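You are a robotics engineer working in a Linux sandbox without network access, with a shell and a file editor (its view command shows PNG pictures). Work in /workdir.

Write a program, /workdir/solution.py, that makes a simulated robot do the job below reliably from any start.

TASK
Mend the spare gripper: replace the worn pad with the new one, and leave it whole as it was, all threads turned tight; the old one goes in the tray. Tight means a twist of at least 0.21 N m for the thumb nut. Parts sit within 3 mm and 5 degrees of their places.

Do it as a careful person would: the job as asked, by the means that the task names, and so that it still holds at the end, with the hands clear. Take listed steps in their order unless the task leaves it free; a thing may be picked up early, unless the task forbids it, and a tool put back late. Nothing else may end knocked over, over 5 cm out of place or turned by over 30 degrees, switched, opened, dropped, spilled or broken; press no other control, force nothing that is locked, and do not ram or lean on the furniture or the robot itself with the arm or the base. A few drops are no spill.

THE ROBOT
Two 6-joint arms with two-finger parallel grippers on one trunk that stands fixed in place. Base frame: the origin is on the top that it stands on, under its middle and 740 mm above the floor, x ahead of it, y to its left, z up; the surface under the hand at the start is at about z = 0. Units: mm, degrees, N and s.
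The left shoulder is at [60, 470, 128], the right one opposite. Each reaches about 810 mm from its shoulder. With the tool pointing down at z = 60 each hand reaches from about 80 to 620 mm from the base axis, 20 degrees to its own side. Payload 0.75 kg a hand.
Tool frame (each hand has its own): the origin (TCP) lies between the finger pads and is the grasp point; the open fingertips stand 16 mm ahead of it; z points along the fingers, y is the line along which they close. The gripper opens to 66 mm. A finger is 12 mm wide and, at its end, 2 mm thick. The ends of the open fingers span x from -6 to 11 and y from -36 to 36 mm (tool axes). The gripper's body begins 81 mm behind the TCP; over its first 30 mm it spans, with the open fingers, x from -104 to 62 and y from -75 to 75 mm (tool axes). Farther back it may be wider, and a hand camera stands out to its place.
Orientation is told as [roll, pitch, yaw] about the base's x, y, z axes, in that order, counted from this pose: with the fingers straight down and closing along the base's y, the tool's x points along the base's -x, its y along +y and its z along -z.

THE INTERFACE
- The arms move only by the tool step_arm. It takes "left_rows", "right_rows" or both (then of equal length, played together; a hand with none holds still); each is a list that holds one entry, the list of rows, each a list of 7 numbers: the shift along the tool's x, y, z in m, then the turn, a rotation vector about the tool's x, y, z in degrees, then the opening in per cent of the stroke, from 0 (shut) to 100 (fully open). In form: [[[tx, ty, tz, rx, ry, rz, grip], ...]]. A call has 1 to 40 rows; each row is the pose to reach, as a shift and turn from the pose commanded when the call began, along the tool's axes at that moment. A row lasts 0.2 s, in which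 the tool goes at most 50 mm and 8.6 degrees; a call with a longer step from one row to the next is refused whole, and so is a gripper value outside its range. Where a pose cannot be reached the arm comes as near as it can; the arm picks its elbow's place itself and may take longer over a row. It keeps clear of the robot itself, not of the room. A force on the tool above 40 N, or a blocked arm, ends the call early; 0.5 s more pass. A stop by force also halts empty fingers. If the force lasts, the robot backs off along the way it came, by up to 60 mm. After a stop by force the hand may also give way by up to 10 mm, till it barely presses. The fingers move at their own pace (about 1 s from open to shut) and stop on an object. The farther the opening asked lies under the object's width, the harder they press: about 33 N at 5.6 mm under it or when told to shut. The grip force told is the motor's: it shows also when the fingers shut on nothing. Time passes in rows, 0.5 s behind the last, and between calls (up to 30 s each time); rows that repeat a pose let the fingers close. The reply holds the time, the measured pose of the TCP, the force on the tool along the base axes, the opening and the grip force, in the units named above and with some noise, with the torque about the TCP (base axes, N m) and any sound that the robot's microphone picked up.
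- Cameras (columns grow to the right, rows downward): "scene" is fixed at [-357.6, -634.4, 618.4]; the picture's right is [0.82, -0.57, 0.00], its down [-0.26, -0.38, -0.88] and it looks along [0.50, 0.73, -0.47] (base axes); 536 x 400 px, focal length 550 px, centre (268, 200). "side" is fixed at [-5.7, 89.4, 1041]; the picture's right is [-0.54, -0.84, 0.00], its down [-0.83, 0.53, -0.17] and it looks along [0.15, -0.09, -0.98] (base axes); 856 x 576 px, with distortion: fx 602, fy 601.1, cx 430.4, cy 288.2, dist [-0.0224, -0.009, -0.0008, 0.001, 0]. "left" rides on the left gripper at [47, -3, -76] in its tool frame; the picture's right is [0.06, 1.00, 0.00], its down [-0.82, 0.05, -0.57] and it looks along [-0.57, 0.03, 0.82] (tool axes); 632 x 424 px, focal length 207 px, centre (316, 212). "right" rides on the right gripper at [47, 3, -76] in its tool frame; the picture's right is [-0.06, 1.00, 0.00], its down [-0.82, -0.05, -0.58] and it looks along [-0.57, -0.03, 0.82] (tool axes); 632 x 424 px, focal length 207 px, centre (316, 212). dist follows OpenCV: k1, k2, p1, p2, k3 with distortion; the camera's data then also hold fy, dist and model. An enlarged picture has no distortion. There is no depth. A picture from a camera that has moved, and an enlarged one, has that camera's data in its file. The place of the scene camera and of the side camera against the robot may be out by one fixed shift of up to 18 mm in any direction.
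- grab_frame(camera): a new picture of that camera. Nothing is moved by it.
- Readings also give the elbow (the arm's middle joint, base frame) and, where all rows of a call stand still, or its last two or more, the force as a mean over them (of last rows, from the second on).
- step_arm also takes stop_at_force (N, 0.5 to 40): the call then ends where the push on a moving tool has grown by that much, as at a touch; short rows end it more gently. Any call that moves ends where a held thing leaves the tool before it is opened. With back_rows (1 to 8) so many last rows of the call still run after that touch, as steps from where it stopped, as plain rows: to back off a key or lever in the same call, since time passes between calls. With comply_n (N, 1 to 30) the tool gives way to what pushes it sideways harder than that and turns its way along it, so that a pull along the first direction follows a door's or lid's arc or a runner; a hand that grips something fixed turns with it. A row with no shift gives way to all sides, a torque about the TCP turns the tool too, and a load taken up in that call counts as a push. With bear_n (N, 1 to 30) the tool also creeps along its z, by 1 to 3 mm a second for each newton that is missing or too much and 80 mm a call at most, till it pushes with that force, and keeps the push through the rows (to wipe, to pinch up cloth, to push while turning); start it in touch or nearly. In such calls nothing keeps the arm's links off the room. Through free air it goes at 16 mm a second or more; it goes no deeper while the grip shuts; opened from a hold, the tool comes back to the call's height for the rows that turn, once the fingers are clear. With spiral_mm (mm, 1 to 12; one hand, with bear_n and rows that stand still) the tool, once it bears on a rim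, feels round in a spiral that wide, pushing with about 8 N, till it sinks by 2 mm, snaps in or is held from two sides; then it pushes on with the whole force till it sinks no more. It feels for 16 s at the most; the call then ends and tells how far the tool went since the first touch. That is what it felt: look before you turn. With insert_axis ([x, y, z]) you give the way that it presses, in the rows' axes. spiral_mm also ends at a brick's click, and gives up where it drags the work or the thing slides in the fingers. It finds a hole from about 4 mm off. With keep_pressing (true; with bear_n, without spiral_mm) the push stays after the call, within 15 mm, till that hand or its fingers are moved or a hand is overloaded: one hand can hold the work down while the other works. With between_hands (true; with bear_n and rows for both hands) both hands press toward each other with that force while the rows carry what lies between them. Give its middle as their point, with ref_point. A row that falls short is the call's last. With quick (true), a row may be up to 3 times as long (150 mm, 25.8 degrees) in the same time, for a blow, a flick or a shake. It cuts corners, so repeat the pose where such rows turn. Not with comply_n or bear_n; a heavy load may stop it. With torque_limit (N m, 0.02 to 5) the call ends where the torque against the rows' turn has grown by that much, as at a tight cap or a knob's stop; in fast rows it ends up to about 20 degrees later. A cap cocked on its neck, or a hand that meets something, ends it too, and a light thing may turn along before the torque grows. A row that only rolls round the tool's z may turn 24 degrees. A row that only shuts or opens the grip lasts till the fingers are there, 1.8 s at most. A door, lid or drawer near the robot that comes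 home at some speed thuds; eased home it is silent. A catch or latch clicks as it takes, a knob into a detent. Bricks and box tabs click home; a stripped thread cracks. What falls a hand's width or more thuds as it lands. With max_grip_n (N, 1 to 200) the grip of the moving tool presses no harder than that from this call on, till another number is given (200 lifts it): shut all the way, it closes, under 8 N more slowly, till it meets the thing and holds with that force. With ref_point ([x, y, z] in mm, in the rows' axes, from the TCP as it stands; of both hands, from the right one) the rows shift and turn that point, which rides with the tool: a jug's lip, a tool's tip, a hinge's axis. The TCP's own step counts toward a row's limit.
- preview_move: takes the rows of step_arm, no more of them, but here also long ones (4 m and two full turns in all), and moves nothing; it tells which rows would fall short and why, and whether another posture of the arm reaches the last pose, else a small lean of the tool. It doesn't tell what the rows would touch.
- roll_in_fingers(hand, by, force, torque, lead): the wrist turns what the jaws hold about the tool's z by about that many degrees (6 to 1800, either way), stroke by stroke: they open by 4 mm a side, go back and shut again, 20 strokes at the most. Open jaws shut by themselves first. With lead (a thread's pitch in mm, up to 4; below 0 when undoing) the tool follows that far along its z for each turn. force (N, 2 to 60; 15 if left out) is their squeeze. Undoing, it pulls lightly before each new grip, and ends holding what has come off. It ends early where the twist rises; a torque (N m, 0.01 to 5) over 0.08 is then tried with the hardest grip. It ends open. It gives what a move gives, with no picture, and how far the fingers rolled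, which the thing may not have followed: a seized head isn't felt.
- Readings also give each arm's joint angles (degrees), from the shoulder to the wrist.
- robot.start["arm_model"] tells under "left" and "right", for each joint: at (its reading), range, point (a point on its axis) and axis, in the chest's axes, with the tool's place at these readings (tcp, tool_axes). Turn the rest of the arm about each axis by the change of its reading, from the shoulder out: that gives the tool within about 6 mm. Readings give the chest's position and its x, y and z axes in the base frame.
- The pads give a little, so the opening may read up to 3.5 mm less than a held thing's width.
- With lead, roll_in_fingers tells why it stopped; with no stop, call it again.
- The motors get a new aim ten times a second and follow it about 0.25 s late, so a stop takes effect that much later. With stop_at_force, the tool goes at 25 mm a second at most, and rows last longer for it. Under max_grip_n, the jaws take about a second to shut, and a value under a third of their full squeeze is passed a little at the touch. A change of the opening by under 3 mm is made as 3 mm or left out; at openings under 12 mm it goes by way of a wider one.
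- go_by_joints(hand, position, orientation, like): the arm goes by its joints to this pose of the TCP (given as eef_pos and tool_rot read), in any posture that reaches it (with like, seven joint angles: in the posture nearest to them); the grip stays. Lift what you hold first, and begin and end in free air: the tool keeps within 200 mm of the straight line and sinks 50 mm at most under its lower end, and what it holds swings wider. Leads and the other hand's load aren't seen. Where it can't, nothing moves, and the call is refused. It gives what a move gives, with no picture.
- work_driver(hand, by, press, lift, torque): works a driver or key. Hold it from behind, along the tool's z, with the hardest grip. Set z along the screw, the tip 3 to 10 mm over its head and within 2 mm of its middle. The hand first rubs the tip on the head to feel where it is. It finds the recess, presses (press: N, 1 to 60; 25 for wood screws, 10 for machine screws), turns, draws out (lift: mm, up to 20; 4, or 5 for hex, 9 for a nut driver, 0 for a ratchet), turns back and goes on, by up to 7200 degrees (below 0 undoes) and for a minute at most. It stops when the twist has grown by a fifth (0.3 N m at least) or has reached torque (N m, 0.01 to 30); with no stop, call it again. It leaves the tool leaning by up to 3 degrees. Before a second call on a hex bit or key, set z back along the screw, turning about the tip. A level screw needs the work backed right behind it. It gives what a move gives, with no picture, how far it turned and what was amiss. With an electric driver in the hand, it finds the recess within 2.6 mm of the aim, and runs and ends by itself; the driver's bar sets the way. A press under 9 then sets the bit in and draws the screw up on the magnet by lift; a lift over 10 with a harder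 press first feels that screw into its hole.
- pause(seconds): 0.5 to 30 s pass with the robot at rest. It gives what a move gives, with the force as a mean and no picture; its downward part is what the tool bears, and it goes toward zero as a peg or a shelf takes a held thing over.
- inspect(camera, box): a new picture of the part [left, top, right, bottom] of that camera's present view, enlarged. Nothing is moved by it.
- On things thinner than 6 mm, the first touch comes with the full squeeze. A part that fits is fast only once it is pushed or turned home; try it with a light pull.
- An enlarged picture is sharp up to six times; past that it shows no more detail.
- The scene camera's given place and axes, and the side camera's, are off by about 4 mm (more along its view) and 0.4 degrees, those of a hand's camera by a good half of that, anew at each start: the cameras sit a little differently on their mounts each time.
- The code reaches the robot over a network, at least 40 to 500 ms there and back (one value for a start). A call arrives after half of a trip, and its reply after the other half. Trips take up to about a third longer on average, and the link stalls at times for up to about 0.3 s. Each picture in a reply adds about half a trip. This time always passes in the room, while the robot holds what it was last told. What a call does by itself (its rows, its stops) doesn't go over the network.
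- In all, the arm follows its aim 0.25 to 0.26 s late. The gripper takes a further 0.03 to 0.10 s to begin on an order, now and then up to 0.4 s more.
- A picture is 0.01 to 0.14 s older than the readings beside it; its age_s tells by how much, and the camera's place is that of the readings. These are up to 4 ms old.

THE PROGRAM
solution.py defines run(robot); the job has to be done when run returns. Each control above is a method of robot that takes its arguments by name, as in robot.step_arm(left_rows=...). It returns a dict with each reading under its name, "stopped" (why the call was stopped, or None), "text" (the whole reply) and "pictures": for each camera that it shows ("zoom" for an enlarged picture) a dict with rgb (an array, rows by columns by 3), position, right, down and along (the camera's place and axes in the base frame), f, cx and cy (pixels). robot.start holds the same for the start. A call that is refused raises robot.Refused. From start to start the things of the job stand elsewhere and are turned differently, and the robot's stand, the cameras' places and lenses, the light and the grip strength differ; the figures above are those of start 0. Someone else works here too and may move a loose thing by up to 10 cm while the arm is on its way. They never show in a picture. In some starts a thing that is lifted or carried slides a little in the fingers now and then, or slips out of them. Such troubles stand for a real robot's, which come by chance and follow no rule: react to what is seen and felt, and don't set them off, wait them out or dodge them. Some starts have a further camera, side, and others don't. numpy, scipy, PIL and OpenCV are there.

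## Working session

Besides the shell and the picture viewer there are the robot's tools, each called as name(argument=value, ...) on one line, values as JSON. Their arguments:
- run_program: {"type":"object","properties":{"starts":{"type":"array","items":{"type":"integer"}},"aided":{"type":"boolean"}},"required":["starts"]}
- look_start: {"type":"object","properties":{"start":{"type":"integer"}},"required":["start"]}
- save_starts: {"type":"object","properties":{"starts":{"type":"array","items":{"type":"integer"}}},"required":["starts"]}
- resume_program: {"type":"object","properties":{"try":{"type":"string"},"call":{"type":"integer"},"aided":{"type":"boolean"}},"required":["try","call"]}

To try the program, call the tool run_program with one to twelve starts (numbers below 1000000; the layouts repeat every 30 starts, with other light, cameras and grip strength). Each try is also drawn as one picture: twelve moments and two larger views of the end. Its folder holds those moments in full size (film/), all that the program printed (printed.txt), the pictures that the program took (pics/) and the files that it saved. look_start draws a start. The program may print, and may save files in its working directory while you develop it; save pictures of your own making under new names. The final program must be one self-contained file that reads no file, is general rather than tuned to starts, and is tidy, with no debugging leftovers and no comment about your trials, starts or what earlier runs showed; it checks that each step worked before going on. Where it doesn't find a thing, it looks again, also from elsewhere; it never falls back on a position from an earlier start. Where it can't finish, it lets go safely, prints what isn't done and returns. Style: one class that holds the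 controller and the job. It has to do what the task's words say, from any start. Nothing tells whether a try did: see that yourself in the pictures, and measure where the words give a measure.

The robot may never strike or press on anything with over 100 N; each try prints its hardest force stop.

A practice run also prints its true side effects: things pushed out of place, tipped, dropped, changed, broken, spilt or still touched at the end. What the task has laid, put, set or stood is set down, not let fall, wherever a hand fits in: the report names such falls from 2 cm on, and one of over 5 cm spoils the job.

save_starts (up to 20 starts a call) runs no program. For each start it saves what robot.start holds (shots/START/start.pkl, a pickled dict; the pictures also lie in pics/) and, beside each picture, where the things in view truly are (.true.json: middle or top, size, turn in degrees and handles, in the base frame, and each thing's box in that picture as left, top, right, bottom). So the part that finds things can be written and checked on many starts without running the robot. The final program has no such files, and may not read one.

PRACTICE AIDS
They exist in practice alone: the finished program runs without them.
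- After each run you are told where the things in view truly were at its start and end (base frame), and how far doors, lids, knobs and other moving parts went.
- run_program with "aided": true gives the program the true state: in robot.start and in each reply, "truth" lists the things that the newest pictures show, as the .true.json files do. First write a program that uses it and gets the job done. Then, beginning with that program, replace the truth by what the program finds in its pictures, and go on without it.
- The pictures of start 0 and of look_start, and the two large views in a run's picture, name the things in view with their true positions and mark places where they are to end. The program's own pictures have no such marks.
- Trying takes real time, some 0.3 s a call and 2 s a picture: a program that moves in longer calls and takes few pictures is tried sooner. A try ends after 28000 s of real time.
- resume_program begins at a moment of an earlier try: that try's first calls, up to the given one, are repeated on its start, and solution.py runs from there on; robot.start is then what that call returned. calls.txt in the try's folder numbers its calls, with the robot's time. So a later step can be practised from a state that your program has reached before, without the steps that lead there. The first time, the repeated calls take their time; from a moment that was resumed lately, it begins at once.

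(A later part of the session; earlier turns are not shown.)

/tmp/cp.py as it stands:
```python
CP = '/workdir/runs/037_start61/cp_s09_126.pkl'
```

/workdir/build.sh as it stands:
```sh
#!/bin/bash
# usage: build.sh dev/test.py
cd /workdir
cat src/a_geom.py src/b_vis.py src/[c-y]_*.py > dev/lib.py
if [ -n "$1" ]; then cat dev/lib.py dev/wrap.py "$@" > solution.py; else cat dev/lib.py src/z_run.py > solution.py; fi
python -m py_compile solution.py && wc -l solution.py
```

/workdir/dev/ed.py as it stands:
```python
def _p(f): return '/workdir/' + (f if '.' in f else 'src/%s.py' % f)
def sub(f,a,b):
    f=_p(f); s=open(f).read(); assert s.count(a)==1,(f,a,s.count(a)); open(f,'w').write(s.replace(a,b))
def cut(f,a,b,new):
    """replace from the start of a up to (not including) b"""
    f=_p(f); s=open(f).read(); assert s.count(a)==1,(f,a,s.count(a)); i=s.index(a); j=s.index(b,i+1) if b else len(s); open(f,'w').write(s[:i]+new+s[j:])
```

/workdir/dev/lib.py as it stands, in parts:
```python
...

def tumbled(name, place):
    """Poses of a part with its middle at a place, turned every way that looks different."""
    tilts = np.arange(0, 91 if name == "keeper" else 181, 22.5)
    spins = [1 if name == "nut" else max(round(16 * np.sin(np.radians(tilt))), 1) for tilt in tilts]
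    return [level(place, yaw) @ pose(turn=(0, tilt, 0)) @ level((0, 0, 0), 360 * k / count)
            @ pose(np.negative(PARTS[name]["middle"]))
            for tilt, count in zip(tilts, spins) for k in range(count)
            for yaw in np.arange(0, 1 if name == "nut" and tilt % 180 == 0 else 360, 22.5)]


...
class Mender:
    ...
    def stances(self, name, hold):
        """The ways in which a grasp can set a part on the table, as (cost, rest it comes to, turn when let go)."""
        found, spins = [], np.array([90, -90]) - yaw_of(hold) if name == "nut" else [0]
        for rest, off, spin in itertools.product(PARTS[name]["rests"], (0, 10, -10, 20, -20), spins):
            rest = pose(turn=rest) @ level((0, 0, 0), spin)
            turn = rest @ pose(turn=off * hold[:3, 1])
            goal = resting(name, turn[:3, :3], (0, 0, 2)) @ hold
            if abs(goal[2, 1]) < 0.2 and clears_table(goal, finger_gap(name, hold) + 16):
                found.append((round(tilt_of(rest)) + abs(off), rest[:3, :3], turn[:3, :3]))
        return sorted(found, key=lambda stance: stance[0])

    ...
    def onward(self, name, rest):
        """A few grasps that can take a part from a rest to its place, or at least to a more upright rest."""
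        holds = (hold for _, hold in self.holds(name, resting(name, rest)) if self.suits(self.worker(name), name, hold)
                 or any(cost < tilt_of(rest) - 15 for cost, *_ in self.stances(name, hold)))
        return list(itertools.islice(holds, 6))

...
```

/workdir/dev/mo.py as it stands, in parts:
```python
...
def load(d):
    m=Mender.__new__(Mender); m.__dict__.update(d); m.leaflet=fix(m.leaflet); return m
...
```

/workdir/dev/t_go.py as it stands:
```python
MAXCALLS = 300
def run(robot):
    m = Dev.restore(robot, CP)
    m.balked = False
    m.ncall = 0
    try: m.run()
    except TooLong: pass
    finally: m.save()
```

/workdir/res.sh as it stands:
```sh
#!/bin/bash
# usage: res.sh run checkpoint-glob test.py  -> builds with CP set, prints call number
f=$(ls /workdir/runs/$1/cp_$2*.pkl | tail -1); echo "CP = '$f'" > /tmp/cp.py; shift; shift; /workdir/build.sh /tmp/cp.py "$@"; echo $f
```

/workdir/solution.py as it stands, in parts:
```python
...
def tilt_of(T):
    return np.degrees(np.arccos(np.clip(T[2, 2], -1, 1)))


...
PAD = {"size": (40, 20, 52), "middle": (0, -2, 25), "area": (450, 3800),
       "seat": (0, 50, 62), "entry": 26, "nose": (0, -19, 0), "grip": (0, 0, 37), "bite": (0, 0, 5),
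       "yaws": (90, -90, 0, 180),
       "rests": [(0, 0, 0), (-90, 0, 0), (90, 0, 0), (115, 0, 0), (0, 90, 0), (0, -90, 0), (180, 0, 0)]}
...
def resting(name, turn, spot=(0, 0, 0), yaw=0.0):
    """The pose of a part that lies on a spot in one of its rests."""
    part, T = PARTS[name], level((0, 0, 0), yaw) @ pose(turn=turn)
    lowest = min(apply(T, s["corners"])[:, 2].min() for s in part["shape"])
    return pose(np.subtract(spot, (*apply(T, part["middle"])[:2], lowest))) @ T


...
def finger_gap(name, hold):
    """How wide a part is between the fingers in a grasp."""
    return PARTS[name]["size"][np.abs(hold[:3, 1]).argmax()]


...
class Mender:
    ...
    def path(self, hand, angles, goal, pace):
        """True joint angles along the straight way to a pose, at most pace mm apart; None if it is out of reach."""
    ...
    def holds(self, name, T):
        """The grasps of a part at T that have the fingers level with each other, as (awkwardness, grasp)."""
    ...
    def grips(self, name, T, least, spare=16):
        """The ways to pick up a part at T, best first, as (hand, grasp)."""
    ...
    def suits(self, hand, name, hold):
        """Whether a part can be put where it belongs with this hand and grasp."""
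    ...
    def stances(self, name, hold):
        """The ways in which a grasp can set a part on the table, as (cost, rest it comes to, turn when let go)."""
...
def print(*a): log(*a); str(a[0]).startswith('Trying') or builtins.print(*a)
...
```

```bash
cd /workdir && grep -v "^  fit\|settle" runs/038_start61/log.txt | cut -c1-230 | head -150
```

```text
=== checkpoint s10 0 t 248.2 real 234
STEP [] held {} loose {'nut': [160.0, -220.0, 0.0], 'keeper': [120.0, -166.0, 0.0], 'worn pad': [282.0, -289.0, -0.0], 'tray': [286.0, -289.0, 1.0], 'new pad': [124.0, -25.0, 52.0]} binned True
  next_grip new pad right GRIP 3s yaw -90 tilt 150 (array([ 117.1, -277.1,   26.5]), 'tilt 110')
  sight right new pad (array([124.36, -24.63,  52.41]), 'yaw 117.6 tilt 179.9')
     truth new pad [121.0, -28.0, 26.0] -152.0 0 mine-true [9.11 6.43 0.42] yaw 179.6 tilt 179.9
  next_grip new pad right GRIP 3s yaw -90 tilt 150 (array([ 117.1, -277.1,   26.5]), 'tilt 110')
  held True new pad [ 0.03  2.64 42.21] tool z in part [-0.    0.51  0.86] open 39.1
     truth new pad [120.0, -28.0, 65.0] -152.0 0 mine-true [10.02  6.03  1.  ] yaw 179.8 tilt 179.0
  held True new pad [ 0.08  2.37 41.91] tool z in part [-0.    0.51  0.86] open 39.1
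     truth new pad [102.0, -260.0, 79.0] -42.0 69 mine-true [-4.93  2.61 11.6 ] yaw -179.7 tilt 110.0
  STOP 19 stopped in row 5 (right hand): the force on the tool changed by as much as was asked; the commanded pose now lies on the row's line, as far along as the tool got [-0.5, 1.8, 2.3]
  lower 1 [  0.62  -4.16 -12.28  -1.44  -0.41   0.63] F [-0.5, 1.8, 2.3] stopped in row 5 (right hand): the force on the tool changed by as much as was asked; the commanded pose now lies on the row's line, as far along as the tool
TROUBLE 19 something is in the way of the new pad
=== checkpoint t10 19 t 292.4 real 275
Trying again: something is in the way of the new pad.
=== checkpoint s11 22 t 296.9 real 278
STEP [] held {'right': 'new pad'} loose {'nut': [160.0, -220.0, 0.0], 'keeper': [120.0, -166.0, 0.0], 'worn pad': [282.0, -289.0, -0.0], 'tray': [286.0, -289.0, 1.0]} binned True
  held True new pad [ 0.12  2.34 41.9 ] tool z in part [-0.    0.51  0.86] open 39.1
     truth new pad [304.0, -481.0, 74.0] -45.0 70 mine-true [-4.57  4.31 12.28] yaw -179.5 tilt 109.2
  STOP 27 stopped in row 5 (right hand): the force on the tool changed by as much as was asked; the commanded pose now lies on the row's line, as far along as the tool got [0.5, -0.1, 1.9]
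  lower 1 [  0.74  -1.07 -12.54  -0.99  -0.5    0.09] F [0.5, -0.1, 1.9] stopped in row 5 (right hand): the force on the tool changed by as much as was asked; the commanded pose now lies on the row's line, as far along as the tool
=== checkpoint s12 30 t 312.8 real 292
STEP [] held {} loose {'nut': [160.0, -220.0, 0.0], 'keeper': [120.0, -166.0, 0.0], 'worn pad': [282.0, -289.0, -0.0], 'tray': [286.0, -289.0, 1.0]} binned True
  make_out 0.94
  locate new pad [ 310.19 -490.93   25.  ] (array([ 308.6 , -488.23,   18.38]), 'yaw -135.2 tilt 115.1') 8 [0.94, 0.93, 0.85, 0.52] cpu 12 fit 11
     truth new pad [309.0, -489.0, 14.0] 135.0 115 mine-true [-1.11  1.48 -0.12] yaw -0.2 tilt 115.1
=== checkpoint s13 41 t 332.3 real 319
STEP [] held {} loose {'nut': [160.0, -220.0, 0.0], 'keeper': [120.0, -166.0, 0.0], 'worn pad': [282.0, -289.0, -0.0], 'tray': [286.0, -289.0, 1.0], 'new pad': [293.0, -473.0, 31.0]} binned True
  next_grip new pad right GRIP 1s yaw 90 tilt 120 (array([ 260., -485.,   23.]), 'tilt 90')
  sight right new pad (array([ 293.35, -472.52,   31.27]), 'yaw -135.1 tilt 115.2')
     truth new pad [309.0, -489.0, 14.0] 135.0 115 mine-true [-1.08  1.68  0.33] yaw -0.1 tilt 115.2
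  next_grip new pad right GRIP 1s yaw 90 tilt 120 (array([ 260., -485.,   23.]), 'tilt 90')
  held True new pad [-0.04 -5.5  39.38] tool z in part [-0.   -0.86  0.51] open 39.1
     truth new pad [307.0, -488.0, 54.0] 136.0 115 mine-true [-1.45  1.08 -0.12] yaw -0.2 tilt 115.7
  held True new pad [-0.07 -5.54 39.39] tool z in part [-0.   -0.86  0.5 ] open 39.1
     truth new pad [261.0, -459.0, 82.0] 22.0 90 mine-true [-1.08  1.13  0.47] yaw -9.3 tilt 89.9
  sink 3 [-0.41  1.11 -1.98  0.51  0.5   0.  ] over floor 10.6 F [-0.6, 0.4, 7.4]
  lower 4 [-0.21 -0.87 -0.6  -0.69 -0.65 -0.03] F [-0.6, 0.4, 7.4] None
=== checkpoint s14 63 t 385.4 real 365
STEP [] held {} loose {'nut': [160.0, -220.0, 0.0], 'keeper': [120.0, -166.0, 0.0], 'worn pad': [282.0, -289.0, -0.0], 'tray': [286.0, -289.0, 1.0]} binned True
  make_out 0.92
  locate new pad [ 260.47 -451.67   25.  ] (array([ 259.92, -446.87,   18.59]), 'yaw 0.2 tilt 115.0') 8 [0.92, 0.92, 0.84, 0.6] cpu 12 fit 28
     truth new pad [262.0, -449.0, 14.0] -90.0 115 mine-true [-2.07  1.14  0.09] yaw 0.2 tilt 115.0
=== checkpoint s15 75 t 406.8 real 398
STEP [] held {} loose {'nut': [160.0, -220.0, 0.0], 'keeper': [120.0, -166.0, 0.0], 'worn pad': [282.0, -289.0, -0.0], 'tray': [286.0, -289.0, 1.0], 'new pad': [260.0, -469.0, 31.0]} binned True
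  next_grip new pad right GRIP 1s yaw 90 tilt 120 (array([ 260., -485.,   23.]), 'tilt 90')
  sight right new pad (array([ 259.81, -469.27,   30.98]), 'yaw 0.1 tilt 115.0')
     truth new pad [262.0, -449.0, 14.0] -90.0 115 mine-true [-2.14  0.55  0.11] yaw 0.1 tilt 115.0
  next_grip new pad right GRIP 1s yaw 90 tilt 120 (array([ 260., -485.,   23.]), 'tilt 90')
  held True new pad [-0.05 -4.   40.76] tool z in part [ 0.   -0.86  0.5 ] open 39.1
     truth new pad [261.0, -449.0, 54.0] -90.0 115 mine-true [-1.43  0.32 -0.05] yaw 0.2 tilt 115.3
  held True new pad [-0.05 -4.11 40.71] tool z in part [ 0.   -0.87  0.5 ] open 39.1
     truth new pad [262.0, -460.0, 82.0] -13.0 90 mine-true [-1.74  0.97 -0.27] yaw 64.7 tilt 89.6
  sink 3 [-0.52  0.67 -1.42  0.32  0.6  -0.05] over floor 10.6 F [-1.0, -1.7, 4.7]
  lower 4 [ 0.08 -0.14 -0.55 -0.27 -0.76  0.1 ] F [-1.0, -1.7, 4.7] None
=== checkpoint s16 96 t 461.3 real 454
STEP [] held {} loose {'nut': [160.0, -220.0, 0.0], 'keeper': [120.0, -166.0, 0.0], 'worn pad': [282.0, -289.0, -0.0], 'tray': [286.0, -289.0, 1.0]} binned True
  make_out 0.92
  locate new pad [ 259.9 -453.    25. ] (array([ 259.54, -448.33,   18.51]), 'yaw -0.2 tilt 115.0') 8 [0.92, 0.92, 0.84, 0.58] cpu 13 fit 52
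     truth new pad [261.0, -451.0, 14.0] -90.0 115 mine-true [-1.46  1.67  0.01] yaw -0.2 tilt 115.0
=== checkpoint s17 108 t 483.3 real 491
STEP [] held {} loose {'nut': [160.0, -220.0, 0.0], 'keeper': [120.0, -166.0, 0.0], 'worn pad': [282.0, -289.0, -0.0], 'tray': [286.0, -289.0, 1.0], 'new pad': [259.0, -470.0, 31.0]} binned True
  next_grip new pad right GRIP 1s yaw 90 tilt 120 (array([ 260., -485.,   23.]), 'tilt 90')
  sight right new pad (array([ 259.23, -470.38,   31.01]), 'yaw -0.3 tilt 115.0')
     truth new pad [261.0, -451.0, 14.0] -90.0 115 mine-true [-1.6   1.45  0.14] yaw -0.3 tilt 115.0
  next_grip new pad right GRIP 1s yaw 90 tilt 120 (array([ 260., -485.,   23.]), 'tilt 90')
  held True new pad [-0.09 -4.79 39.82] tool z in part [ 0.   -0.86  0.51] open 39.1
     truth new pad [260.0, -452.0, 54.0] -91.0 116 mine-true [-1.37  1.19 -0.22] yaw -0.4 tilt 115.8
  held True new pad [-0.06 -4.8  39.79] tool z in part [ 0.01 -0.86  0.5 ] open 39.1
     truth new pad [263.0, -459.0, 82.0] 20.0 90 mine-true [-1.74  1.12 -0.05] yaw -5.3 tilt 89.9
  sink 3 [-0.86  0.62 -2.07  0.54  0.84 -0.09] over floor 10.3 F [-2.0, -1.6, 9.4]
  lower 4 [ 0.09 -0.28 -0.27 -0.61 -1.12  0.34] F [-2.0, -1.6, 9.4] None
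=== checkpoint s18 130 t 537.7 real 542
STEP [] held {} loose {'nut': [160.0, -220.0, 0.0], 'keeper': [120.0, -166.0, 0.0], 'worn pad': [282.0, -289.0, -0.0], 'tray': [286.0, -289.0, 1.0]} binned True
  make_out 0.92
  locate new pad [ 260.33 -452.02   25.  ] (array([ 259.95, -447.28,   18.54]), 'yaw -0.3 tilt 115.0') 8 [0.92, 0.92, 0.85, 0.58] cpu 13 fit 62
     truth new pad [261.0, -450.0, 14.0] -91.0 115 mine-true [-1.05  1.73  0.04] yaw 0.7 tilt 115.0
=== checkpoint s19 142 t 559.6 real 576
STEP [] held {} loose {'nut': [160.0, -220.0, 0.0], 'keeper': [120.0, -166.0, 0.0], 'worn pad': [282.0, -289.0, -0.0], 'tray': [286.0, -289.0, 1.0], 'new pad': [260.0, -469.0, 31.0]} binned True
  next_grip new pad right GRIP 1s yaw 90 tilt 120 (array([ 260., -485.,   23.]), 'tilt 90')
  sight right new pad (array([ 259.64, -469.58,   30.93]), 'yaw -0.4 tilt 115.0')
     truth new pad [261.0, -450.0, 14.0] -91.0 115 mine-true [-1.06  1.23  0.05] yaw 0.6 tilt 115.0
  next_grip new pad right GRIP 2s yaw 90 tilt 120 (array([ 260., -485.,   23.]), 'tilt 90')
  held True new pad [-0.05 -3.86 38.97] tool z in part [ 0.   -0.86  0.51] open 39.1
     truth new pad [262.0, -450.0, 55.0] -91.0 116 mine-true [-2.05  0.6  -0.27] yaw -0.2 tilt 115.6
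  held True new pad [-0.07 -3.72 38.97] tool z in part [ 0.   -0.86  0.51] open 39.1
     truth new pad [263.0, -459.0, 80.0] 54.0 90 mine-true [-1.84  0.46  0.36] yaw -86.0 tilt 90.2
  sink 3 [-0.6   0.29 -1.7   0.42  0.68 -0.19] over floor 10.7 F [-2.2, -0.5, 6.6]
  lower 4 [ 0.04 -0.29 -0.75 -0.58 -0.51  0.14] F [-2.2, -0.5, 6.6] None
=== checkpoint s20 166 t 618.3 real 626
STEP [] held {} loose {'nut': [160.0, -220.0, 0.0], 'keeper': [120.0, -166.0, 0.0], 'worn pad': [282.0, -289.0, -0.0], 'tray': [286.0, -289.0, 1.0]} binned True
  make_out 0.92
  locate new pad [ 260.94 -450.58   25.  ] (array([ 260.06, -445.4 ,   18.41]), 'yaw -0.2 tilt 115.0') 8 [0.92, 0.92, 0.84, 0.56] cpu 13 fit 80
     truth new pad [262.0, -448.0, 14.0] -90.0 115 mine-true [-1.94  1.6  -0.1 ] yaw -0.2 tilt 115.0
=== checkpoint s21 178 t 640.5 real 659
STEP [] held {} loose {'nut': [160.0, -220.0, 0.0], 'keeper': [120.0, -166.0, 0.0], 'worn pad': [282.0, -289.0, -0.0], 'tray': [286.0, -289.0, 1.0], 'new pad': [260.0, -467.0, 31.0]} binned True
  next_grip new pad right GRIP 1s yaw 90 tilt 120 (array([ 260., -485.,   23.]), 'tilt 90')
  sight right new pad (array([ 260.06, -467.72,   30.81]), 'yaw -0.3 tilt 115.0')
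     truth new pad [262.0, -448.0, 14.0] -90.0 115 mine-true [-1.87  1.1  -0.06] yaw -0.3 tilt 115.0
  next_grip new pad right GRIP 1s yaw 90 tilt 120 (array([ 260., -485.,   23.]), 'tilt 90')
  held True new pad [-0.05 -3.41 39.74] tool z in part [ 0.   -0.87  0.5 ] open 39.1
     truth new pad [262.0, -449.0, 54.0] -91.0 116 mine-true [-1.49  1.17  0.1 ] yaw -0.2 tilt 115.3
  held True new pad [-0.06 -3.28 39.73] tool z in part [ 0.   -0.86  0.51] open 39.1
     truth new pad [262.0, -459.0, 82.0] 2.0 90 mine-true [-1.1   0.53  0.53] yaw -15.4 tilt 90.1
  sink 2 [-0.61  0.09 -1.6   0.41  0.42  0.15] over floor 10.4 F [-2.6, -1.5, 6.6]
  lower 3 [-0.42 -0.05 -0.44 -0.72 -0.25 -0.25] F [-2.6, -1.5, 6.6] None
=== checkpoint s22 201 t 698.0 real 705
STEP [] held {} loose {'nut': [160.0, -220.0, 0.0], 'keeper': [120.0, -166.0, 0.0], 'worn pad': [282.0, -289.0, -0.0], 'tray': [286.0, -289.0, 1.0]} binned True
  make_out 0.93
  locate new pad [ 261.22 -451.3    25.  ] (array([ 260.78, -446.32,   18.46]), 'yaw 0.5 tilt 115.0') 8 [0.93, 0.92, 0.85, 0.59] cpu 13 fit 104
     truth new pad [262.0, -449.0, 14.0] -90.0 115 mine-true [-1.21  1.69 -0.05] yaw 0.5 tilt 115.0
=== checkpoint s23 213 t 720.0 real 736
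STEP [] held {} loose {'nut': [160.0, -220.0, 0.0], 'keeper': [120.0, -166.0, 0.0], 'worn pad': [282.0, -289.0, -0.0], 'tray': [286.0, -289.0, 1.0], 'new pad': [261.0, -468.0, 31.0]} binned True
  next_grip new pad right GRIP 1s yaw 90 tilt 120 (array([ 260., -485.,   23.]), 'tilt 90')
  sight right new pad (array([ 260.68, -468.73,   31.1 ]), 'yaw 0.4 tilt 115.0')
     truth new pad [262.0, -449.0, 14.0] -90.0 115 mine-true [-1.38  1.09  0.24] yaw 0.4 tilt 115.0
  next_grip new pad right GRIP 2s yaw 90 tilt 120 (array([ 260., -485.,   23.]), 'tilt 90')
  held True new pad [-0.06 -4.11 39.43] tool z in part [ 0.   -0.86  0.5 ] open 39.1
     truth new pad [264.0, -449.0, 54.0] -90.0 115 mine-true [-2.13  0.6   0.55] yaw 0.4 tilt 115.7
  held True new pad [-0.06 -4.16 39.4 ] tool z in part [-0.   -0.87  0.5 ] open 39.1
     truth new pad [263.0, -459.0, 82.0] 23.0 90 mine-true [-2.36  0.65 -0.75] yaw -12.0 tilt 89.9
  sink 2 [-0.26  0.25 -1.15  0.21  0.43 -0.15] over floor 10.6 F [-1.3, 0.2, 5.4]
  lower 3 [ 1.34 -0.71 -0.64 -0.35 -0.8   0.22] F [-1.3, 0.2, 5.4] None
=== checkpoint s24 236 t 778.0 real 782
STEP [] held {} loose {'nut': [160.0, -220.0, 0.0], 'keeper': [120.0, -166.0, 0.0], 'worn pad': [282.0, -289.0, -0.0], 'tray': [286.0, -289.0, 1.0]} binned True
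  make_out 0.92
  locate new pad [ 259.36 -450.86   25.  ] (array([ 258.52, -445.81,   18.56]), 'yaw -0.4 tilt 115.0') 8 [0.93, 0.92, 0.85, 0.59] cpu 13 fit 128
     truth new pad [260.0, -448.0, 14.0] -91.0 115 mine-true [-1.48  1.2   0.06] yaw 0.6 tilt 115.0
=== checkpoint s25 248 t 799.8 real 814
STEP [] held {} loose {'nut': [160.0, -220.0, 0.0], 'keeper': [120.0, -166.0, 0.0], 'worn pad': [282.0, -289.0, -0.0], 'tray': [286.0, -289.0, 1.0], 'new pad': [258.0, -468.0, 31.0]} binned True
  next_grip new pad right GRIP 2s yaw 90 tilt 120 (array([ 260., -485.,   23.]), 'tilt 90')
  sight right new pad (array([ 258.33, -468.31,   31.02]), 'yaw -0.5 tilt 115.0')
     truth new pad [260.0, -448.0, 14.0] -91.0 115 mine-true [-1.45  0.52  0.16] yaw 0.5 tilt 115.0
  next_grip new pad right GRIP 2s yaw 90 tilt 120 (array([ 260., -485.,   23.]), 'tilt 90')
  held True new pad [-0.06 -4.49 39.09] tool z in part [ 0.01 -0.86  0.5 ] open 39.1
     truth new pad [259.0, -449.0, 54.0] -91.0 116 mine-true [-1.82  0.27 -0.24] yaw -0.9 tilt 115.7
  held True new pad [-0.04 -4.58 39.04] tool z in part [ 0.01 -0.87  0.5 ] open 39.1
     truth new pad [262.0, -459.0, 82.0] 38.0 90 mine-true [-1.22  1.24  0.05] yaw -3.2 tilt 89.7
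  sink 2 [-0.91  0.96 -0.93  0.31  0.51  0.  ] over floor 10.5 F [-2.4, -1.3, 6.6]
  lower 3 [ 0.29 -1.45 -0.46 -0.42 -0.51 -0.13] F [-2.4, -1.3, 6.6] None
=== checkpoint s26 271 t 856.7 real 871
STEP [] held {} loose {'nut': [160.0, -220.0, 0.0], 'keeper': [120.0, -166.0, 0.0], 'worn pad': [282.0, -289.0, -0.0], 'tray': [286.0, -289.0, 1.0]} binned True
  make_out 0.95
  locate new pad [ 260.24 -451.22   25.  ] (array([ 259.92, -446.46,   18.48]), 'yaw 0.1 tilt 115.0') 8 [0.95, 0.95, 0.87, 0.48] cpu 14 fit 138
     truth new pad [261.0, -449.0, 14.0] -90.0 115 mine-true [-1.08  1.55 -0.02] yaw 0.1 tilt 115.0
=== checkpoint s27 284 t 886.0 real 911
STEP [] held {} loose {'nut': [160.0, -220.0, 0.0], 'keeper': [120.0, -166.0, 0.0], 'worn pad': [282.0, -289.0, -0.0], 'tray': [286.0, -289.0, 1.0], 'new pad': [260.0, -468.0, 31.0]} binned True
  next_grip new pad right GRIP 2s yaw 90 tilt 120 (array([ 260., -485.,   23.]), 'tilt 90')
  sight right new pad (array([ 259.73, -468.7 ,   30.95]), 'yaw 0.1 tilt 115.0')
     truth new pad [261.0, -449.0, 14.0] -90.0 115 mine-true [-1.29  1.12  0.08] yaw 0.1 tilt 115.0
```

View /workdir/runs/038_start61/film.png

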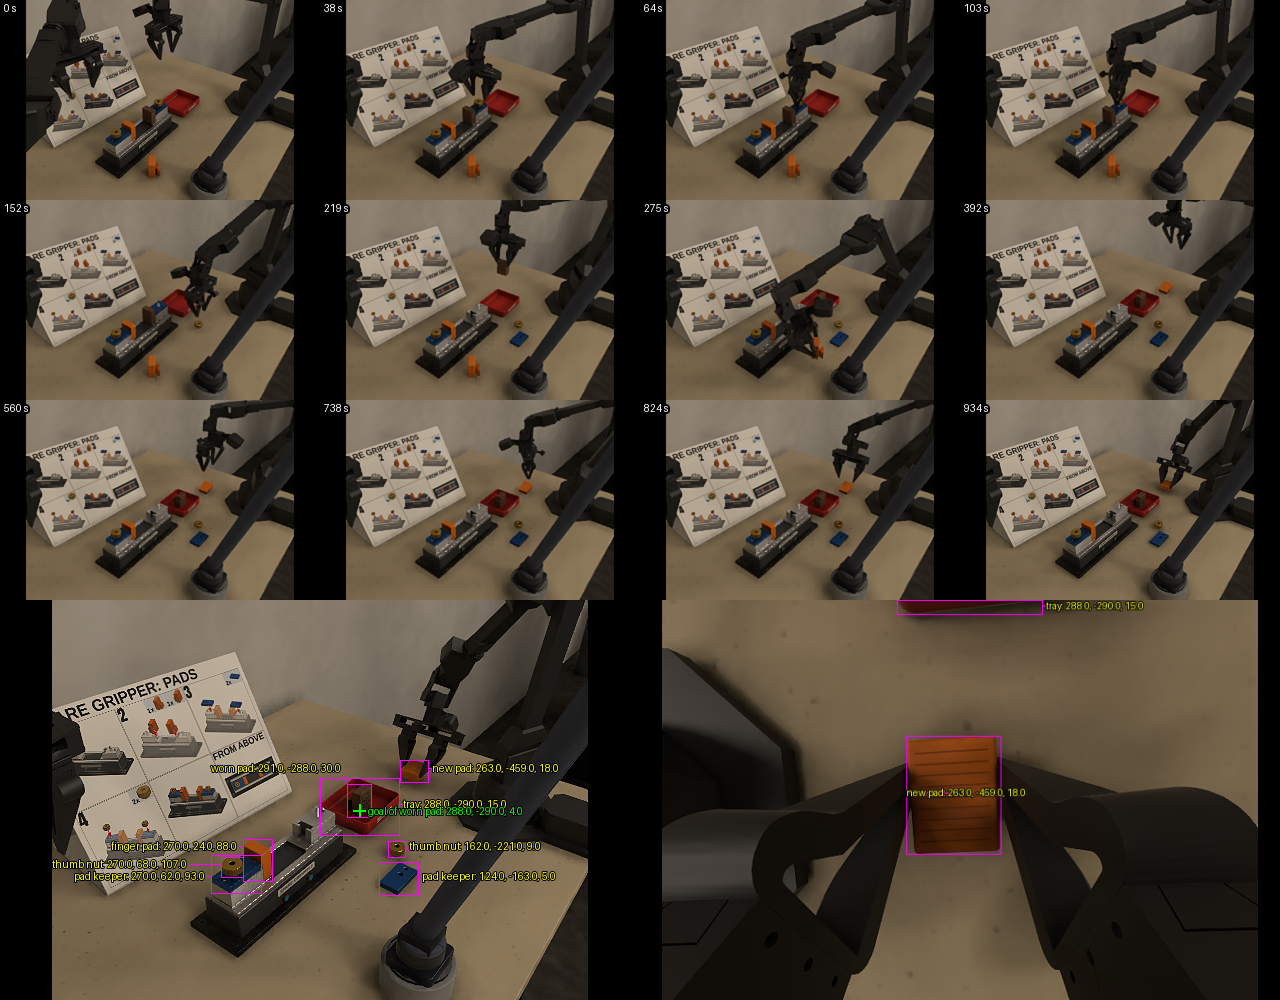

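```bash
cd /workdir && cat > /tmp/t1.py <<'EOF'
import sys, pickle, glob, time
sys.path.insert(0,'/workdir')
import numpy as np
from solution import *
np.set_printoptions(precision=1, suppress=True)
m = Mender.__new__(Mender); m.__dict__.update(pickle.load(open(glob.glob('runs/038_start61/cp_s15*')[0],'rb')))
name='new pad'
for rest in PAD['rests']:
    T = resting(name, rest)
    print('REST', rest)
    for a,h in m.holds(name,T):
        st = m.stances(name,h)
        print('   awk %.1f'%a, 'lean %.0f'%(180-tilt_of(T@h)), 'gap', finger_gap(name,h), 'toolz in part', h[:3,2], 'suits', m.suits('right',name,h), [(c, int(round(tilt_of(r))), int(round(tilt_of(t)))) for c,r,t in st[:4]])
T=m.loose[name]
for hand,h in m.grips(name,T,4): print(hand, h[:3,2], 180-tilt_of(T@h), [(c, int(round(tilt_of(r)))) for c,r,t in m.stances(name,h)[:3]])
EOF
python /tmp/t1.py
```

```text
REST (0, 0, 0)
   awk 0.0 lean 0 gap 40 toolz in part [ 0.  0. -1.] suits True [(0, 0, 0), (10, 0, 10), (10, 0, 10), (20, 0, 20)]
   awk 0.5 lean 0 gap 40 toolz in part [ 0. -0. -1.] suits True [(0, 0, 0), (10, 0, 10), (10, 0, 10), (20, 0, 20)]
   awk 3.0 lean 15 gap 40 toolz in part [-0.  -0.3 -1. ] suits True [(0, 0, 0), (10, 0, 10), (10, 0, 10), (20, 0, 20)]
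   awk 3.0 lean 15 gap 40 toolz in part [ 0.   0.3 -1. ] suits True [(0, 0, 0), (10, 0, 10), (10, 0, 10), (20, 0, 20)]
   awk 3.5 lean 15 gap 40 toolz in part [-0.   0.3 -1. ] suits True [(0, 0, 0), (10, 0, 10), (10, 0, 10), (20, 0, 20)]
   awk 3.5 lean 15 gap 40 toolz in part [ 0.  -0.3 -1. ] suits True [(0, 0, 0), (10, 0, 10), (10, 0, 10), (20, 0, 20)]
   awk 4.5 lean 0 gap 20 toolz in part [ 0.  0. -1.] suits True [(0, 0, 0), (10, 0, 10), (10, 0, 10), (20, 0, 20)]
   awk 4.5 lean 0 gap 20 toolz in part [-0.  0. -1.] suits True [(0, 0, 0), (10, 0, 10), (10, 0, 10), (20, 0, 20)]
   awk 6.0 lean 30 gap 40 toolz in part [ 0.   0.5 -0.9] suits True [(0, 0, 0), (10, 0, 10), (10, 0, 10), (20, 0, 20)]
   awk 6.0 lean 30 gap 40 toolz in part [-0.  -0.5 -0.9] suits True [(0, 0, 0), (10, 0, 10), (10, 0, 10), (20, 0, 20)]
   awk 6.5 lean 30 gap 40 toolz in part [ 0.  -0.5 -0.9] suits True [(0, 0, 0), (10, 0, 10), (10, 0, 10), (20, 0, 20)]
   awk 6.5 lean 30 gap 40 toolz in part [-0.   0.5 -0.9] suits True [(0, 0, 0), (10, 0, 10), (10, 0, 10), (20, 0, 20)]
   awk 7.5 lean 15 gap 20 toolz in part [-0.3  0.  -1. ] suits True [(0, 0, 0), (10, 0, 10), (10, 0, 10), (20, 0, 20)]
   awk 7.5 lean 15 gap 20 toolz in part [ 0.3 -0.  -1. ] suits True [(0, 0, 0), (10, 0, 10), (10, 0, 10), (20, 0, 20)]
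   awk 7.5 lean 15 gap 20 toolz in part [ 0.3  0.  -1. ] suits True [(0, 0, 0), (10, 0, 10), (10, 0, 10), (20, 0, 20)]
   awk 7.5 lean 15 gap 20 toolz in part [-0.3  0.  -1. ] suits True [(0, 0, 0), (10, 0, 10), (10, 0, 10), (20, 0, 20)]
   awk 9.0 lean 45 gap 40 toolz in part [-0.  -0.7 -0.7] suits False [(0, 0, 0), (10, 0, 10), (20, 0, 20), (90, 90, 90)]
   awk 9.0 lean 45 gap 40 toolz in part [ 0.   0.7 -0.7] suits True [(0, 0, 0), (10, 0, 10), (20, 0, 20), (100, 90, 80)]
   awk 9.5 lean 45 gap 40 toolz in part [-0.   0.7 -0.7] suits True [(0, 0, 0), (10, 0, 10), (20, 0, 20), (90, 90, 90)]
   awk 9.5 lean 45 gap 40 toolz in part [ 0.  -0.7 -0.7] suits False [(0, 0, 0), (10, 0, 10), (20, 0, 20), (90, 90, 90)]
   awk 10.5 lean 30 gap 20 toolz in part [ 0.5  0.  -0.9] suits True [(0, 0, 0), (10, 0, 10), (10, 0, 10), (20, 0, 20)]
   awk 10.5 lean 30 gap 20 toolz in part [-0.5  0.  -0.9] suits True [(0, 0, 0), (10, 0, 10), (10, 0, 10), (20, 0, 20)]
   awk 10.5 lean 30 gap 20 toolz in part [-0.5  0.  -0.9] suits True [(0, 0, 0), (10, 0, 10), (10, 0, 10), (20, 0, 20)]
   awk 10.5 lean 30 gap 20 toolz in part [ 0.5 -0.  -0.9] suits True [(0, 0, 0), (10, 0, 10), (10, 0, 10), (20, 0, 20)]
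   awk 13.5 lean 45 gap 20 toolz in part [-0.7  0.  -0.7] suits True [(0, 0, 0), (10, 0, 10), (20, 0, 20), (90, 90, 90)]
   awk 13.5 lean 45 gap 20 toolz in part [ 0.7 -0.  -0.7] suits True [(0, 0, 0), (10, 0, 10), (20, 0, 20), (90, 90, 90)]
   awk 13.5 lean 45 gap 20 toolz in part [ 0.7  0.  -0.7] suits True [(0, 0, 0), (10, 0, 10), (20, 0, 20), (100, 90, 80)]
   awk 13.5 lean 45 gap 20 toolz in part [-0.7  0.  -0.7] suits True [(0, 0, 0), (10, 0, 10), (20, 0, 20), (100, 90, 80)]
REST (-90, 0, 0)
   awk 0.0 lean 0 gap 40 toolz in part [0. 1. 0.] suits False [(90, 90, 90), (100, 90, 100), (100, 90, 80), (110, 90, 110)]
   awk 0.5 lean 0 gap 40 toolz in part [-0.  1. -0.] suits False [(90, 90, 90), (100, 90, 80), (100, 90, 100), (110, 90, 70)]
   awk 3.0 lean 15 gap 40 toolz in part [0.  1.  0.3] suits False [(90, 90, 90), (100, 90, 100), (100, 90, 80), (110, 90, 110)]
   awk 3.0 lean 15 gap 40 toolz in part [ 0.   1.  -0.3] suits False [(90, 90, 90), (100, 90, 100), (100, 90, 80), (110, 90, 110)]
   awk 3.5 lean 15 gap 40 toolz in part [-0.   1.  -0.3] suits False [(90, 90, 90), (100, 90, 80), (100, 90, 100), (110, 90, 70)]
   awk 3.5 lean 15 gap 40 toolz in part [-0.   1.   0.3] suits False [(90, 90, 90), (100, 90, 80), (100, 90, 100), (110, 90, 70)]
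   awk 6.0 lean 30 gap 40 toolz in part [0.  0.9 0.5] suits False [(90, 90, 90), (100, 90, 100), (100, 90, 80), (110, 90, 110)]
   awk 6.0 lean 30 gap 40 toolz in part [ 0.   0.9 -0.5] suits False [(10, 0, 10), (20, 0, 20), (90, 90, 90), (100, 90, 100)]
   awk 6.5 lean 30 gap 40 toolz in part [-0.   0.9  0.5] suits False [(90, 90, 90), (100, 90, 80), (100, 90, 100), (110, 90, 110)]
   awk 6.5 lean 30 gap 40 toolz in part [-0.   0.9 -0.5] suits False [(10, 0, 10), (20, 0, 20), (90, 90, 90), (100, 90, 80)]
   awk 9.0 lean 45 gap 40 toolz in part [0.  0.7 0.7] suits False [(90, 90, 90), (100, 90, 100), (110, 90, 110), (190, 180, 170)]
   awk 9.0 lean 45 gap 40 toolz in part [ 0.   0.7 -0.7] suits True [(0, 0, 0), (10, 0, 10), (20, 0, 20), (100, 90, 80)]
   awk 9.5 lean 45 gap 40 toolz in part [-0.   0.7  0.7] suits False [(100, 90, 100), (110, 90, 110), (180, 180, 180), (190, 180, 170)]
   awk 9.5 lean 45 gap 40 toolz in part [-0.   0.7 -0.7] suits True [(0, 0, 0), (10, 0, 10), (20, 0, 20), (90, 90, 90)]
REST (90, 0, 0)
   awk 0.0 lean 0 gap 40 toolz in part [-0. -1. -0.] suits False [(90, 90, 90), (100, 90, 80), (100, 90, 100), (110, 90, 70)]
   awk 0.5 lean 0 gap 40 toolz in part [ 0. -1.  0.] suits False [(90, 90, 90), (100, 90, 100), (100, 90, 80), (110, 90, 110)]
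   awk 3.0 lean 15 gap 40 toolz in part [-0.  -1.  -0.3] suits False [(90, 90, 90), (100, 90, 80), (100, 90, 100), (110, 90, 70)]
   awk 3.0 lean 15 gap 40 toolz in part [-0.  -1.   0.3] suits False [(90, 90, 90), (100, 90, 80), (100, 90, 100), (110, 90, 70)]
   awk 3.5 lean 15 gap 40 toolz in part [ 0.  -1.   0.3] suits False [(90, 90, 90), (100, 90, 100), (100, 90, 80), (110, 90, 110)]
   awk 3.5 lean 15 gap 40 toolz in part [ 0.  -1.  -0.3] suits False [(90, 90, 90), (100, 90, 100), (100, 90, 80), (110, 90, 110)]
   awk 6.0 lean 30 gap 40 toolz in part [-0.  -0.9  0.5] suits False [(90, 90, 90), (100, 90, 80), (100, 90, 100), (110, 90, 110)]
   awk 6.0 lean 30 gap 40 toolz in part [-0.  -0.9 -0.5] suits False [(10, 0, 10), (20, 0, 20), (90, 90, 90), (100, 90, 80)]
   awk 6.5 lean 30 gap 40 toolz in part [ 0.  -0.9  0.5] suits False [(90, 90, 90), (100, 90, 100), (100, 90, 80), (110, 90, 110)]
   awk 6.5 lean 30 gap 40 toolz in part [ 0.  -0.9 -0.5] suits False [(10, 0, 10), (20, 0, 20), (90, 90, 90), (100, 90, 100)]
   awk 9.0 lean 45 gap 40 toolz in part [-0.  -0.7  0.7] suits False [(90, 90, 90), (100, 90, 100), (110, 90, 110), (115, 115, 115)]
   awk 9.0 lean 45 gap 40 toolz in part [-0.  -0.7 -0.7] suits False [(0, 0, 0), (10, 0, 10), (20, 0, 20), (90, 90, 90)]
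   awk 9.5 lean 45 gap 40 toolz in part [ 0.  -0.7  0.7] suits False [(90, 90, 90), (100, 90, 100), (110, 90, 110), (115, 115, 115)]
   awk 9.5 lean 45 gap 40 toolz in part [ 0.  -0.7 -0.7] suits False [(0, 0, 0), (10, 0, 10), (20, 0, 20), (90, 90, 90)]
REST (115, 0, 0)
   awk 1.0 lean 5 gap 40 toolz in part [-0.  -0.9  0.5] suits False [(90, 90, 90), (100, 90, 80), (100, 90, 100), (110, 90, 110)]
   awk 1.5 lean 5 gap 40 toolz in part [ 0.  -0.9  0.5] suits False [(90, 90, 90), (100, 90, 100), (100, 90, 80), (110, 90, 110)]
   awk 2.0 lean 10 gap 40 toolz in part [-0.  -1.   0.3] suits False [(90, 90, 90), (100, 90, 80), (100, 90, 100), (110, 90, 70)]
   awk 2.5 lean 10 gap 40 toolz in part [ 0.  -1.   0.3] suits False [(90, 90, 90), (100, 90, 100), (100, 90, 80), (110, 90, 110)]
   awk 4.0 lean 20 gap 40 toolz in part [-0.  -0.7  0.7] suits False [(90, 90, 90), (100, 90, 100), (110, 90, 110), (115, 115, 115)]
   awk 4.5 lean 20 gap 40 toolz in part [ 0.  -0.7  0.7] suits False [(90, 90, 90), (100, 90, 100), (110, 90, 110), (115, 115, 115)]
   awk 5.0 lean 25 gap 40 toolz in part [-0. -1. -0.] suits False [(90, 90, 90), (100, 90, 80), (100, 90, 100), (110, 90, 70)]
   awk 5.5 lean 25 gap 40 toolz in part [ 0. -1.  0.] suits False [(90, 90, 90), (100, 90, 100), (100, 90, 80), (110, 90, 110)]
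   awk 7.0 lean 35 gap 40 toolz in part [-0.  -0.5  0.9] suits False [(110, 90, 110), (115, 115, 115), (125, 115, 125), (135, 115, 135)]
   awk 7.5 lean 35 gap 40 toolz in part [ 0.  -0.5  0.9] suits False [(100, 90, 100), (110, 90, 110), (115, 115, 115), (125, 115, 125)]
   awk 8.0 lean 40 gap 40 toolz in part [-0.  -1.  -0.3] suits False [(90, 90, 90), (100, 90, 80), (100, 90, 100), (110, 90, 70)]
   awk 8.5 lean 40 gap 40 toolz in part [ 0.  -1.  -0.3] suits False [(90, 90, 90), (100, 90, 100), (100, 90, 80), (110, 90, 110)]
   awk 10.0 lean 50 gap 40 toolz in part [-0.  -0.3  1. ] suits False [(125, 115, 125), (135, 115, 135), (180, 180, 180), (190, 180, 170)]
   awk 10.5 lean 50 gap 40 toolz in part [ 0.  -0.3  1. ] suits False [(115, 115, 115), (125, 115, 125), (135, 115, 135), (180, 180, 180)]
REST (0, 90, 0)
   awk 4.5 lean 0 gap 20 toolz in part [1. 0. 0.] suits False [(90, 90, 90), (100, 90, 100), (100, 90, 80), (110, 90, 110)]
   awk 7.5 lean 15 gap 20 toolz in part [ 1.   0.  -0.3] suits False [(90, 90, 90), (100, 90, 100), (100, 90, 80), (110, 90, 110)]
   awk 7.5 lean 15 gap 20 toolz in part [ 1.  -0.  -0.3] suits False [(90, 90, 90), (100, 90, 80), (100, 90, 100), (110, 90, 70)]
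   awk 10.5 lean 30 gap 20 toolz in part [ 0.9  0.  -0.5] suits False [(10, 0, 10), (20, 0, 20), (90, 90, 90), (100, 90, 100)]
   awk 10.5 lean 30 gap 20 toolz in part [ 0.9 -0.  -0.5] suits False [(10, 0, 10), (20, 0, 20), (90, 90, 90), (100, 90, 80)]
   awk 13.5 lean 45 gap 20 toolz in part [ 0.7  0.  -0.7] suits True [(0, 0, 0), (10, 0, 10), (20, 0, 20), (100, 90, 80)]
   awk 13.5 lean 45 gap 20 toolz in part [ 0.7 -0.  -0.7] suits True [(0, 0, 0), (10, 0, 10), (20, 0, 20), (90, 90, 90)]
REST (0, -90, 0)
   awk 4.5 lean 0 gap 20 toolz in part [-1.  0.  0.] suits False [(90, 90, 90), (100, 90, 100), (100, 90, 80), (110, 90, 110)]
   awk 7.5 lean 15 gap 20 toolz in part [-1.   0.  -0.3] suits False [(90, 90, 90), (100, 90, 80), (100, 90, 100), (110, 90, 70)]
   awk 7.5 lean 15 gap 20 toolz in part [-1.   0.  -0.3] suits False [(90, 90, 90), (100, 90, 100), (100, 90, 80), (110, 90, 110)]
   awk 10.5 lean 30 gap 20 toolz in part [-0.9  0.  -0.5] suits False [(10, 0, 10), (20, 0, 20), (90, 90, 90), (100, 90, 100)]
   awk 10.5 lean 30 gap 20 toolz in part [-0.9  0.  -0.5] suits False [(10, 0, 10), (20, 0, 20), (90, 90, 90), (100, 90, 80)]
   awk 13.5 lean 45 gap 20 toolz in part [-0.7  0.  -0.7] suits True [(0, 0, 0), (10, 0, 10), (20, 0, 20), (90, 90, 90)]
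   awk 13.5 lean 45 gap 20 toolz in part [-0.7  0.  -0.7] suits True [(0, 0, 0), (10, 0, 10), (20, 0, 20), (100, 90, 80)]
REST (180, 0, 0)
   awk 0.0 lean 0 gap 40 toolz in part [0. 0. 1.] suits False [(180, 180, 180), (190, 180, 170), (190, 180, 170), (200, 180, 160)]
   awk 0.5 lean 0 gap 40 toolz in part [0. 0. 1.] suits False [(135, 115, 135), (180, 180, 180), (190, 180, 170), (190, 180, 170)]
   awk 3.0 lean 15 gap 40 toolz in part [0.  0.3 1. ] suits False [(180, 180, 180), (190, 180, 170), (190, 180, 170), (200, 180, 160)]
   awk 3.0 lean 15 gap 40 toolz in part [-0.  -0.3  1. ] suits False [(125, 115, 125), (135, 115, 135), (180, 180, 180), (190, 180, 170)]
   awk 3.5 lean 15 gap 40 toolz in part [ 0.  -0.3  1. ] suits False [(115, 115, 115), (125, 115, 125), (135, 115, 135), (180, 180, 180)]
   awk 3.5 lean 15 gap 40 toolz in part [-0.   0.3  1. ] suits False [(180, 180, 180), (190, 180, 170), (190, 180, 170), (200, 180, 160)]
   awk 6.0 lean 30 gap 40 toolz in part [0.  0.5 0.9] suits False [(100, 90, 100), (110, 90, 110), (180, 180, 180), (190, 180, 170)]
   awk 6.0 lean 30 gap 40 toolz in part [-0.  -0.5  0.9] suits False [(110, 90, 110), (115, 115, 115), (125, 115, 125), (135, 115, 135)]
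   awk 6.5 lean 30 gap 40 toolz in part [ 0.  -0.5  0.9] suits False [(100, 90, 100), (110, 90, 110), (115, 115, 115), (125, 115, 125)]
   awk 6.5 lean 30 gap 40 toolz in part [-0.   0.5  0.9] suits False [(110, 90, 110), (180, 180, 180), (190, 180, 170), (190, 180, 170)]
   awk 9.0 lean 45 gap 40 toolz in part [0.  0.7 0.7] suits False [(90, 90, 90), (100, 90, 100), (110, 90, 110), (190, 180, 170)]
   awk 9.0 lean 45 gap 40 toolz in part [-0.  -0.7  0.7] suits False [(90, 90, 90), (100, 90, 100), (110, 90, 110), (115, 115, 115)]
   awk 9.5 lean 45 gap 40 toolz in part [ 0.  -0.7  0.7] suits False [(90, 90, 90), (100, 90, 100), (110, 90, 110), (115, 115, 115)]
   awk 9.5 lean 45 gap 40 toolz in part [-0.   0.7  0.7] suits False [(100, 90, 100), (110, 90, 110), (180, 180, 180), (190, 180, 170)]
right [-0.  -0.9  0.5] 5.0147713177057085 [(90, 90), (100, 90), (100, 90)]
right [ 0.  -0.9  0.5] 5.0147713177057085 [(90, 90), (100, 90), (100, 90)]
right [-0.  -1.   0.3] 9.986042584287162 [(90, 90), (100, 90), (100, 90)]
right [ 0.  -1.   0.3] 9.986042584287077 [(90, 90), (100, 90), (100, 90)]
right [-0.  -0.7  0.7] 20.014358964373685 [(90, 90), (100, 90), (110, 90)]
right [ 0.  -0.7  0.7] 20.014358964373713 [(90, 90), (100, 90), (110, 90)]
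right [-0. -1. -0.] 24.985874165361565 [(90, 90), (100, 90), (100, 90)]
right [-0.  -0.5  0.9] 35.01429614708124 [(110, 90), (115, 115), (125, 115)]
right [ 0.  -0.5  0.9] 35.01429614708127 [(100, 90), (110, 90), (115, 115)]
right [ 0.  -0.3  1. ] 50.01426808729369 [(115, 115), (125, 115), (135, 115)]
```

```bash
cd /workdir/dev && cat > /tmp/e1.py <<'EOF'
from ed import *
sub('a_geom', """def tumbled(name, place):
""", """def overturn(name, turn):
    \"\"\"How far a part has to be turned to stand upright; a pad on its tenon has to go the long way round.\"\"\"
    return round(360 - tilt_of(turn) if "pad" in name and turn[2, 1] > 0.5 else tilt_of(turn))


def tumbled(name, place):
""")
sub('e_plan', "found.append((round(tilt_of(rest)) + abs(off), rest", "found.append((overturn(name, rest) + abs(off), rest")
sub('e_plan', "any(cost < tilt_of(rest) - 15 for", "any(cost < overturn(name, rest) - 15 for")
EOF
PYTHONPATH=. python /tmp/e1.py; cd /workdir; ./res.sh 038_start61 s15 dev/t_go.py; sed -n '1,3p;125,130p;199,203p' runs/038_start61/calls.txt | cut -c1-150; python /tmp/t1.py | tail -12
```

```text
1952 solution.py
/workdir/runs/038_start61/cp_s15_75.pkl
1 3.1 s step_arm
2 5.5 s step_arm
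3 6.7 s step_arm
125 247.8 s grab_frame
126 248.2 s inspect
127 255.3 s step_arm
128 255.5 s grab_frame
129 255.9 s inspect
130 260.8 s step_arm
199 406.8 s step_arm
200 406.9 s grab_frame
201 407.4 s inspect
202 424.5 s step_arm
203 430.4 s step_arm
   awk 9.5 lean 45 gap 40 toolz in part [ 0.  -0.7  0.7] suits False [(190, 180, 170), (200, 180, 160), (245, 115, 115), (255, 115, 125)]
   awk 9.5 lean 45 gap 40 toolz in part [-0.   0.7  0.7] suits False [(100, 90, 100), (110, 90, 110), (180, 180, 180), (190, 180, 170)]
right [-0.  -0.9  0.5] 5.0147713177057085 [(190, 180), (200, 180), (245, 115)]
right [ 0.  -0.9  0.5] 5.0147713177057085 [(200, 180), (245, 115), (255, 115)]
right [-0.  -1.   0.3] 9.986042584287162 [(245, 115), (255, 115), (255, 115)]
right [ 0.  -1.   0.3] 9.986042584287077 [(245, 115), (255, 115), (255, 115)]
right [-0.  -0.7  0.7] 20.014358964373685 [(180, 180), (190, 180), (200, 180)]
right [ 0.  -0.7  0.7] 20.014358964373713 [(190, 180), (200, 180), (245, 115)]
right [-0. -1. -0.] 24.985874165361565 [(245, 115), (255, 115), (255, 115)]
right [-0.  -0.5  0.9] 35.01429614708124 [(180, 180), (190, 180), (190, 180)]
right [ 0.  -0.5  0.9] 35.01429614708127 [(180, 180), (190, 180), (190, 180)]
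right [ 0.  -0.3  1. ] 50.01426808729369 [(180, 180), (190, 180), (190, 180)]
```

resume_program(try="038_start61", call=201, aided=true)

```text
start 61: the program ran to its end; ended at 889 s after 257 calls; force stops 0; side effects: none; picture: runs/039_start61/film.png
truly, at the start (base frame, mm): finger pad middle [270.0, 24.0, 88.0], turned 90.0 degrees; pad keeper middle [270.0, 62.0, 93.0], turned 90.0 degrees; new pad middle [155.0, 40.0, 26.0], turned -143.0 degrees; pad keeper middle [270.0, -122.0, 93.0], turned -90.0 degrees; thumb nut middle [270.0, 68.0, 107.0], turned -90.0 degrees; thumb nut middle [270.0, -128.0, 107.0], turned -90.0 degrees; worn pad middle [270.0, -84.0, 88.0], turned -90.0 degrees; scrap tray top [287.0, -290.0, 4.0], turned -88.0 degrees; tray middle [287.0, -290.0, 15.0], turned -88.0 degrees; leaflet middle [551.0, -60.0, 133.0], turned -95.0 degrees
truly, at the end (base frame, mm): finger pad middle [270.0, 24.0, 88.0], turned 90.0 degrees; pad keeper middle [270.0, 62.0, 93.0], turned 90.0 degrees; new pad middle [270.0, -84.0, 88.0], turned -90.0 degrees; pad keeper middle [270.0, -122.0, 93.0], turned -90.0 degrees; thumb nut middle [270.0, 68.0, 107.0], turned -90.0 degrees; thumb nut middle [270.0, -128.0, 107.0], turned -60.0 degrees; worn pad middle [291.0, -288.0, 30.0], turned 2.0 degrees; scrap tray top [288.0, -290.0, 4.0], turned -88.0 degrees; tray middle [288.0, -290.0, 15.0], turned -88.0 degrees
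The new pad is in, the nut is tight and the worn pad is in the tray.
```

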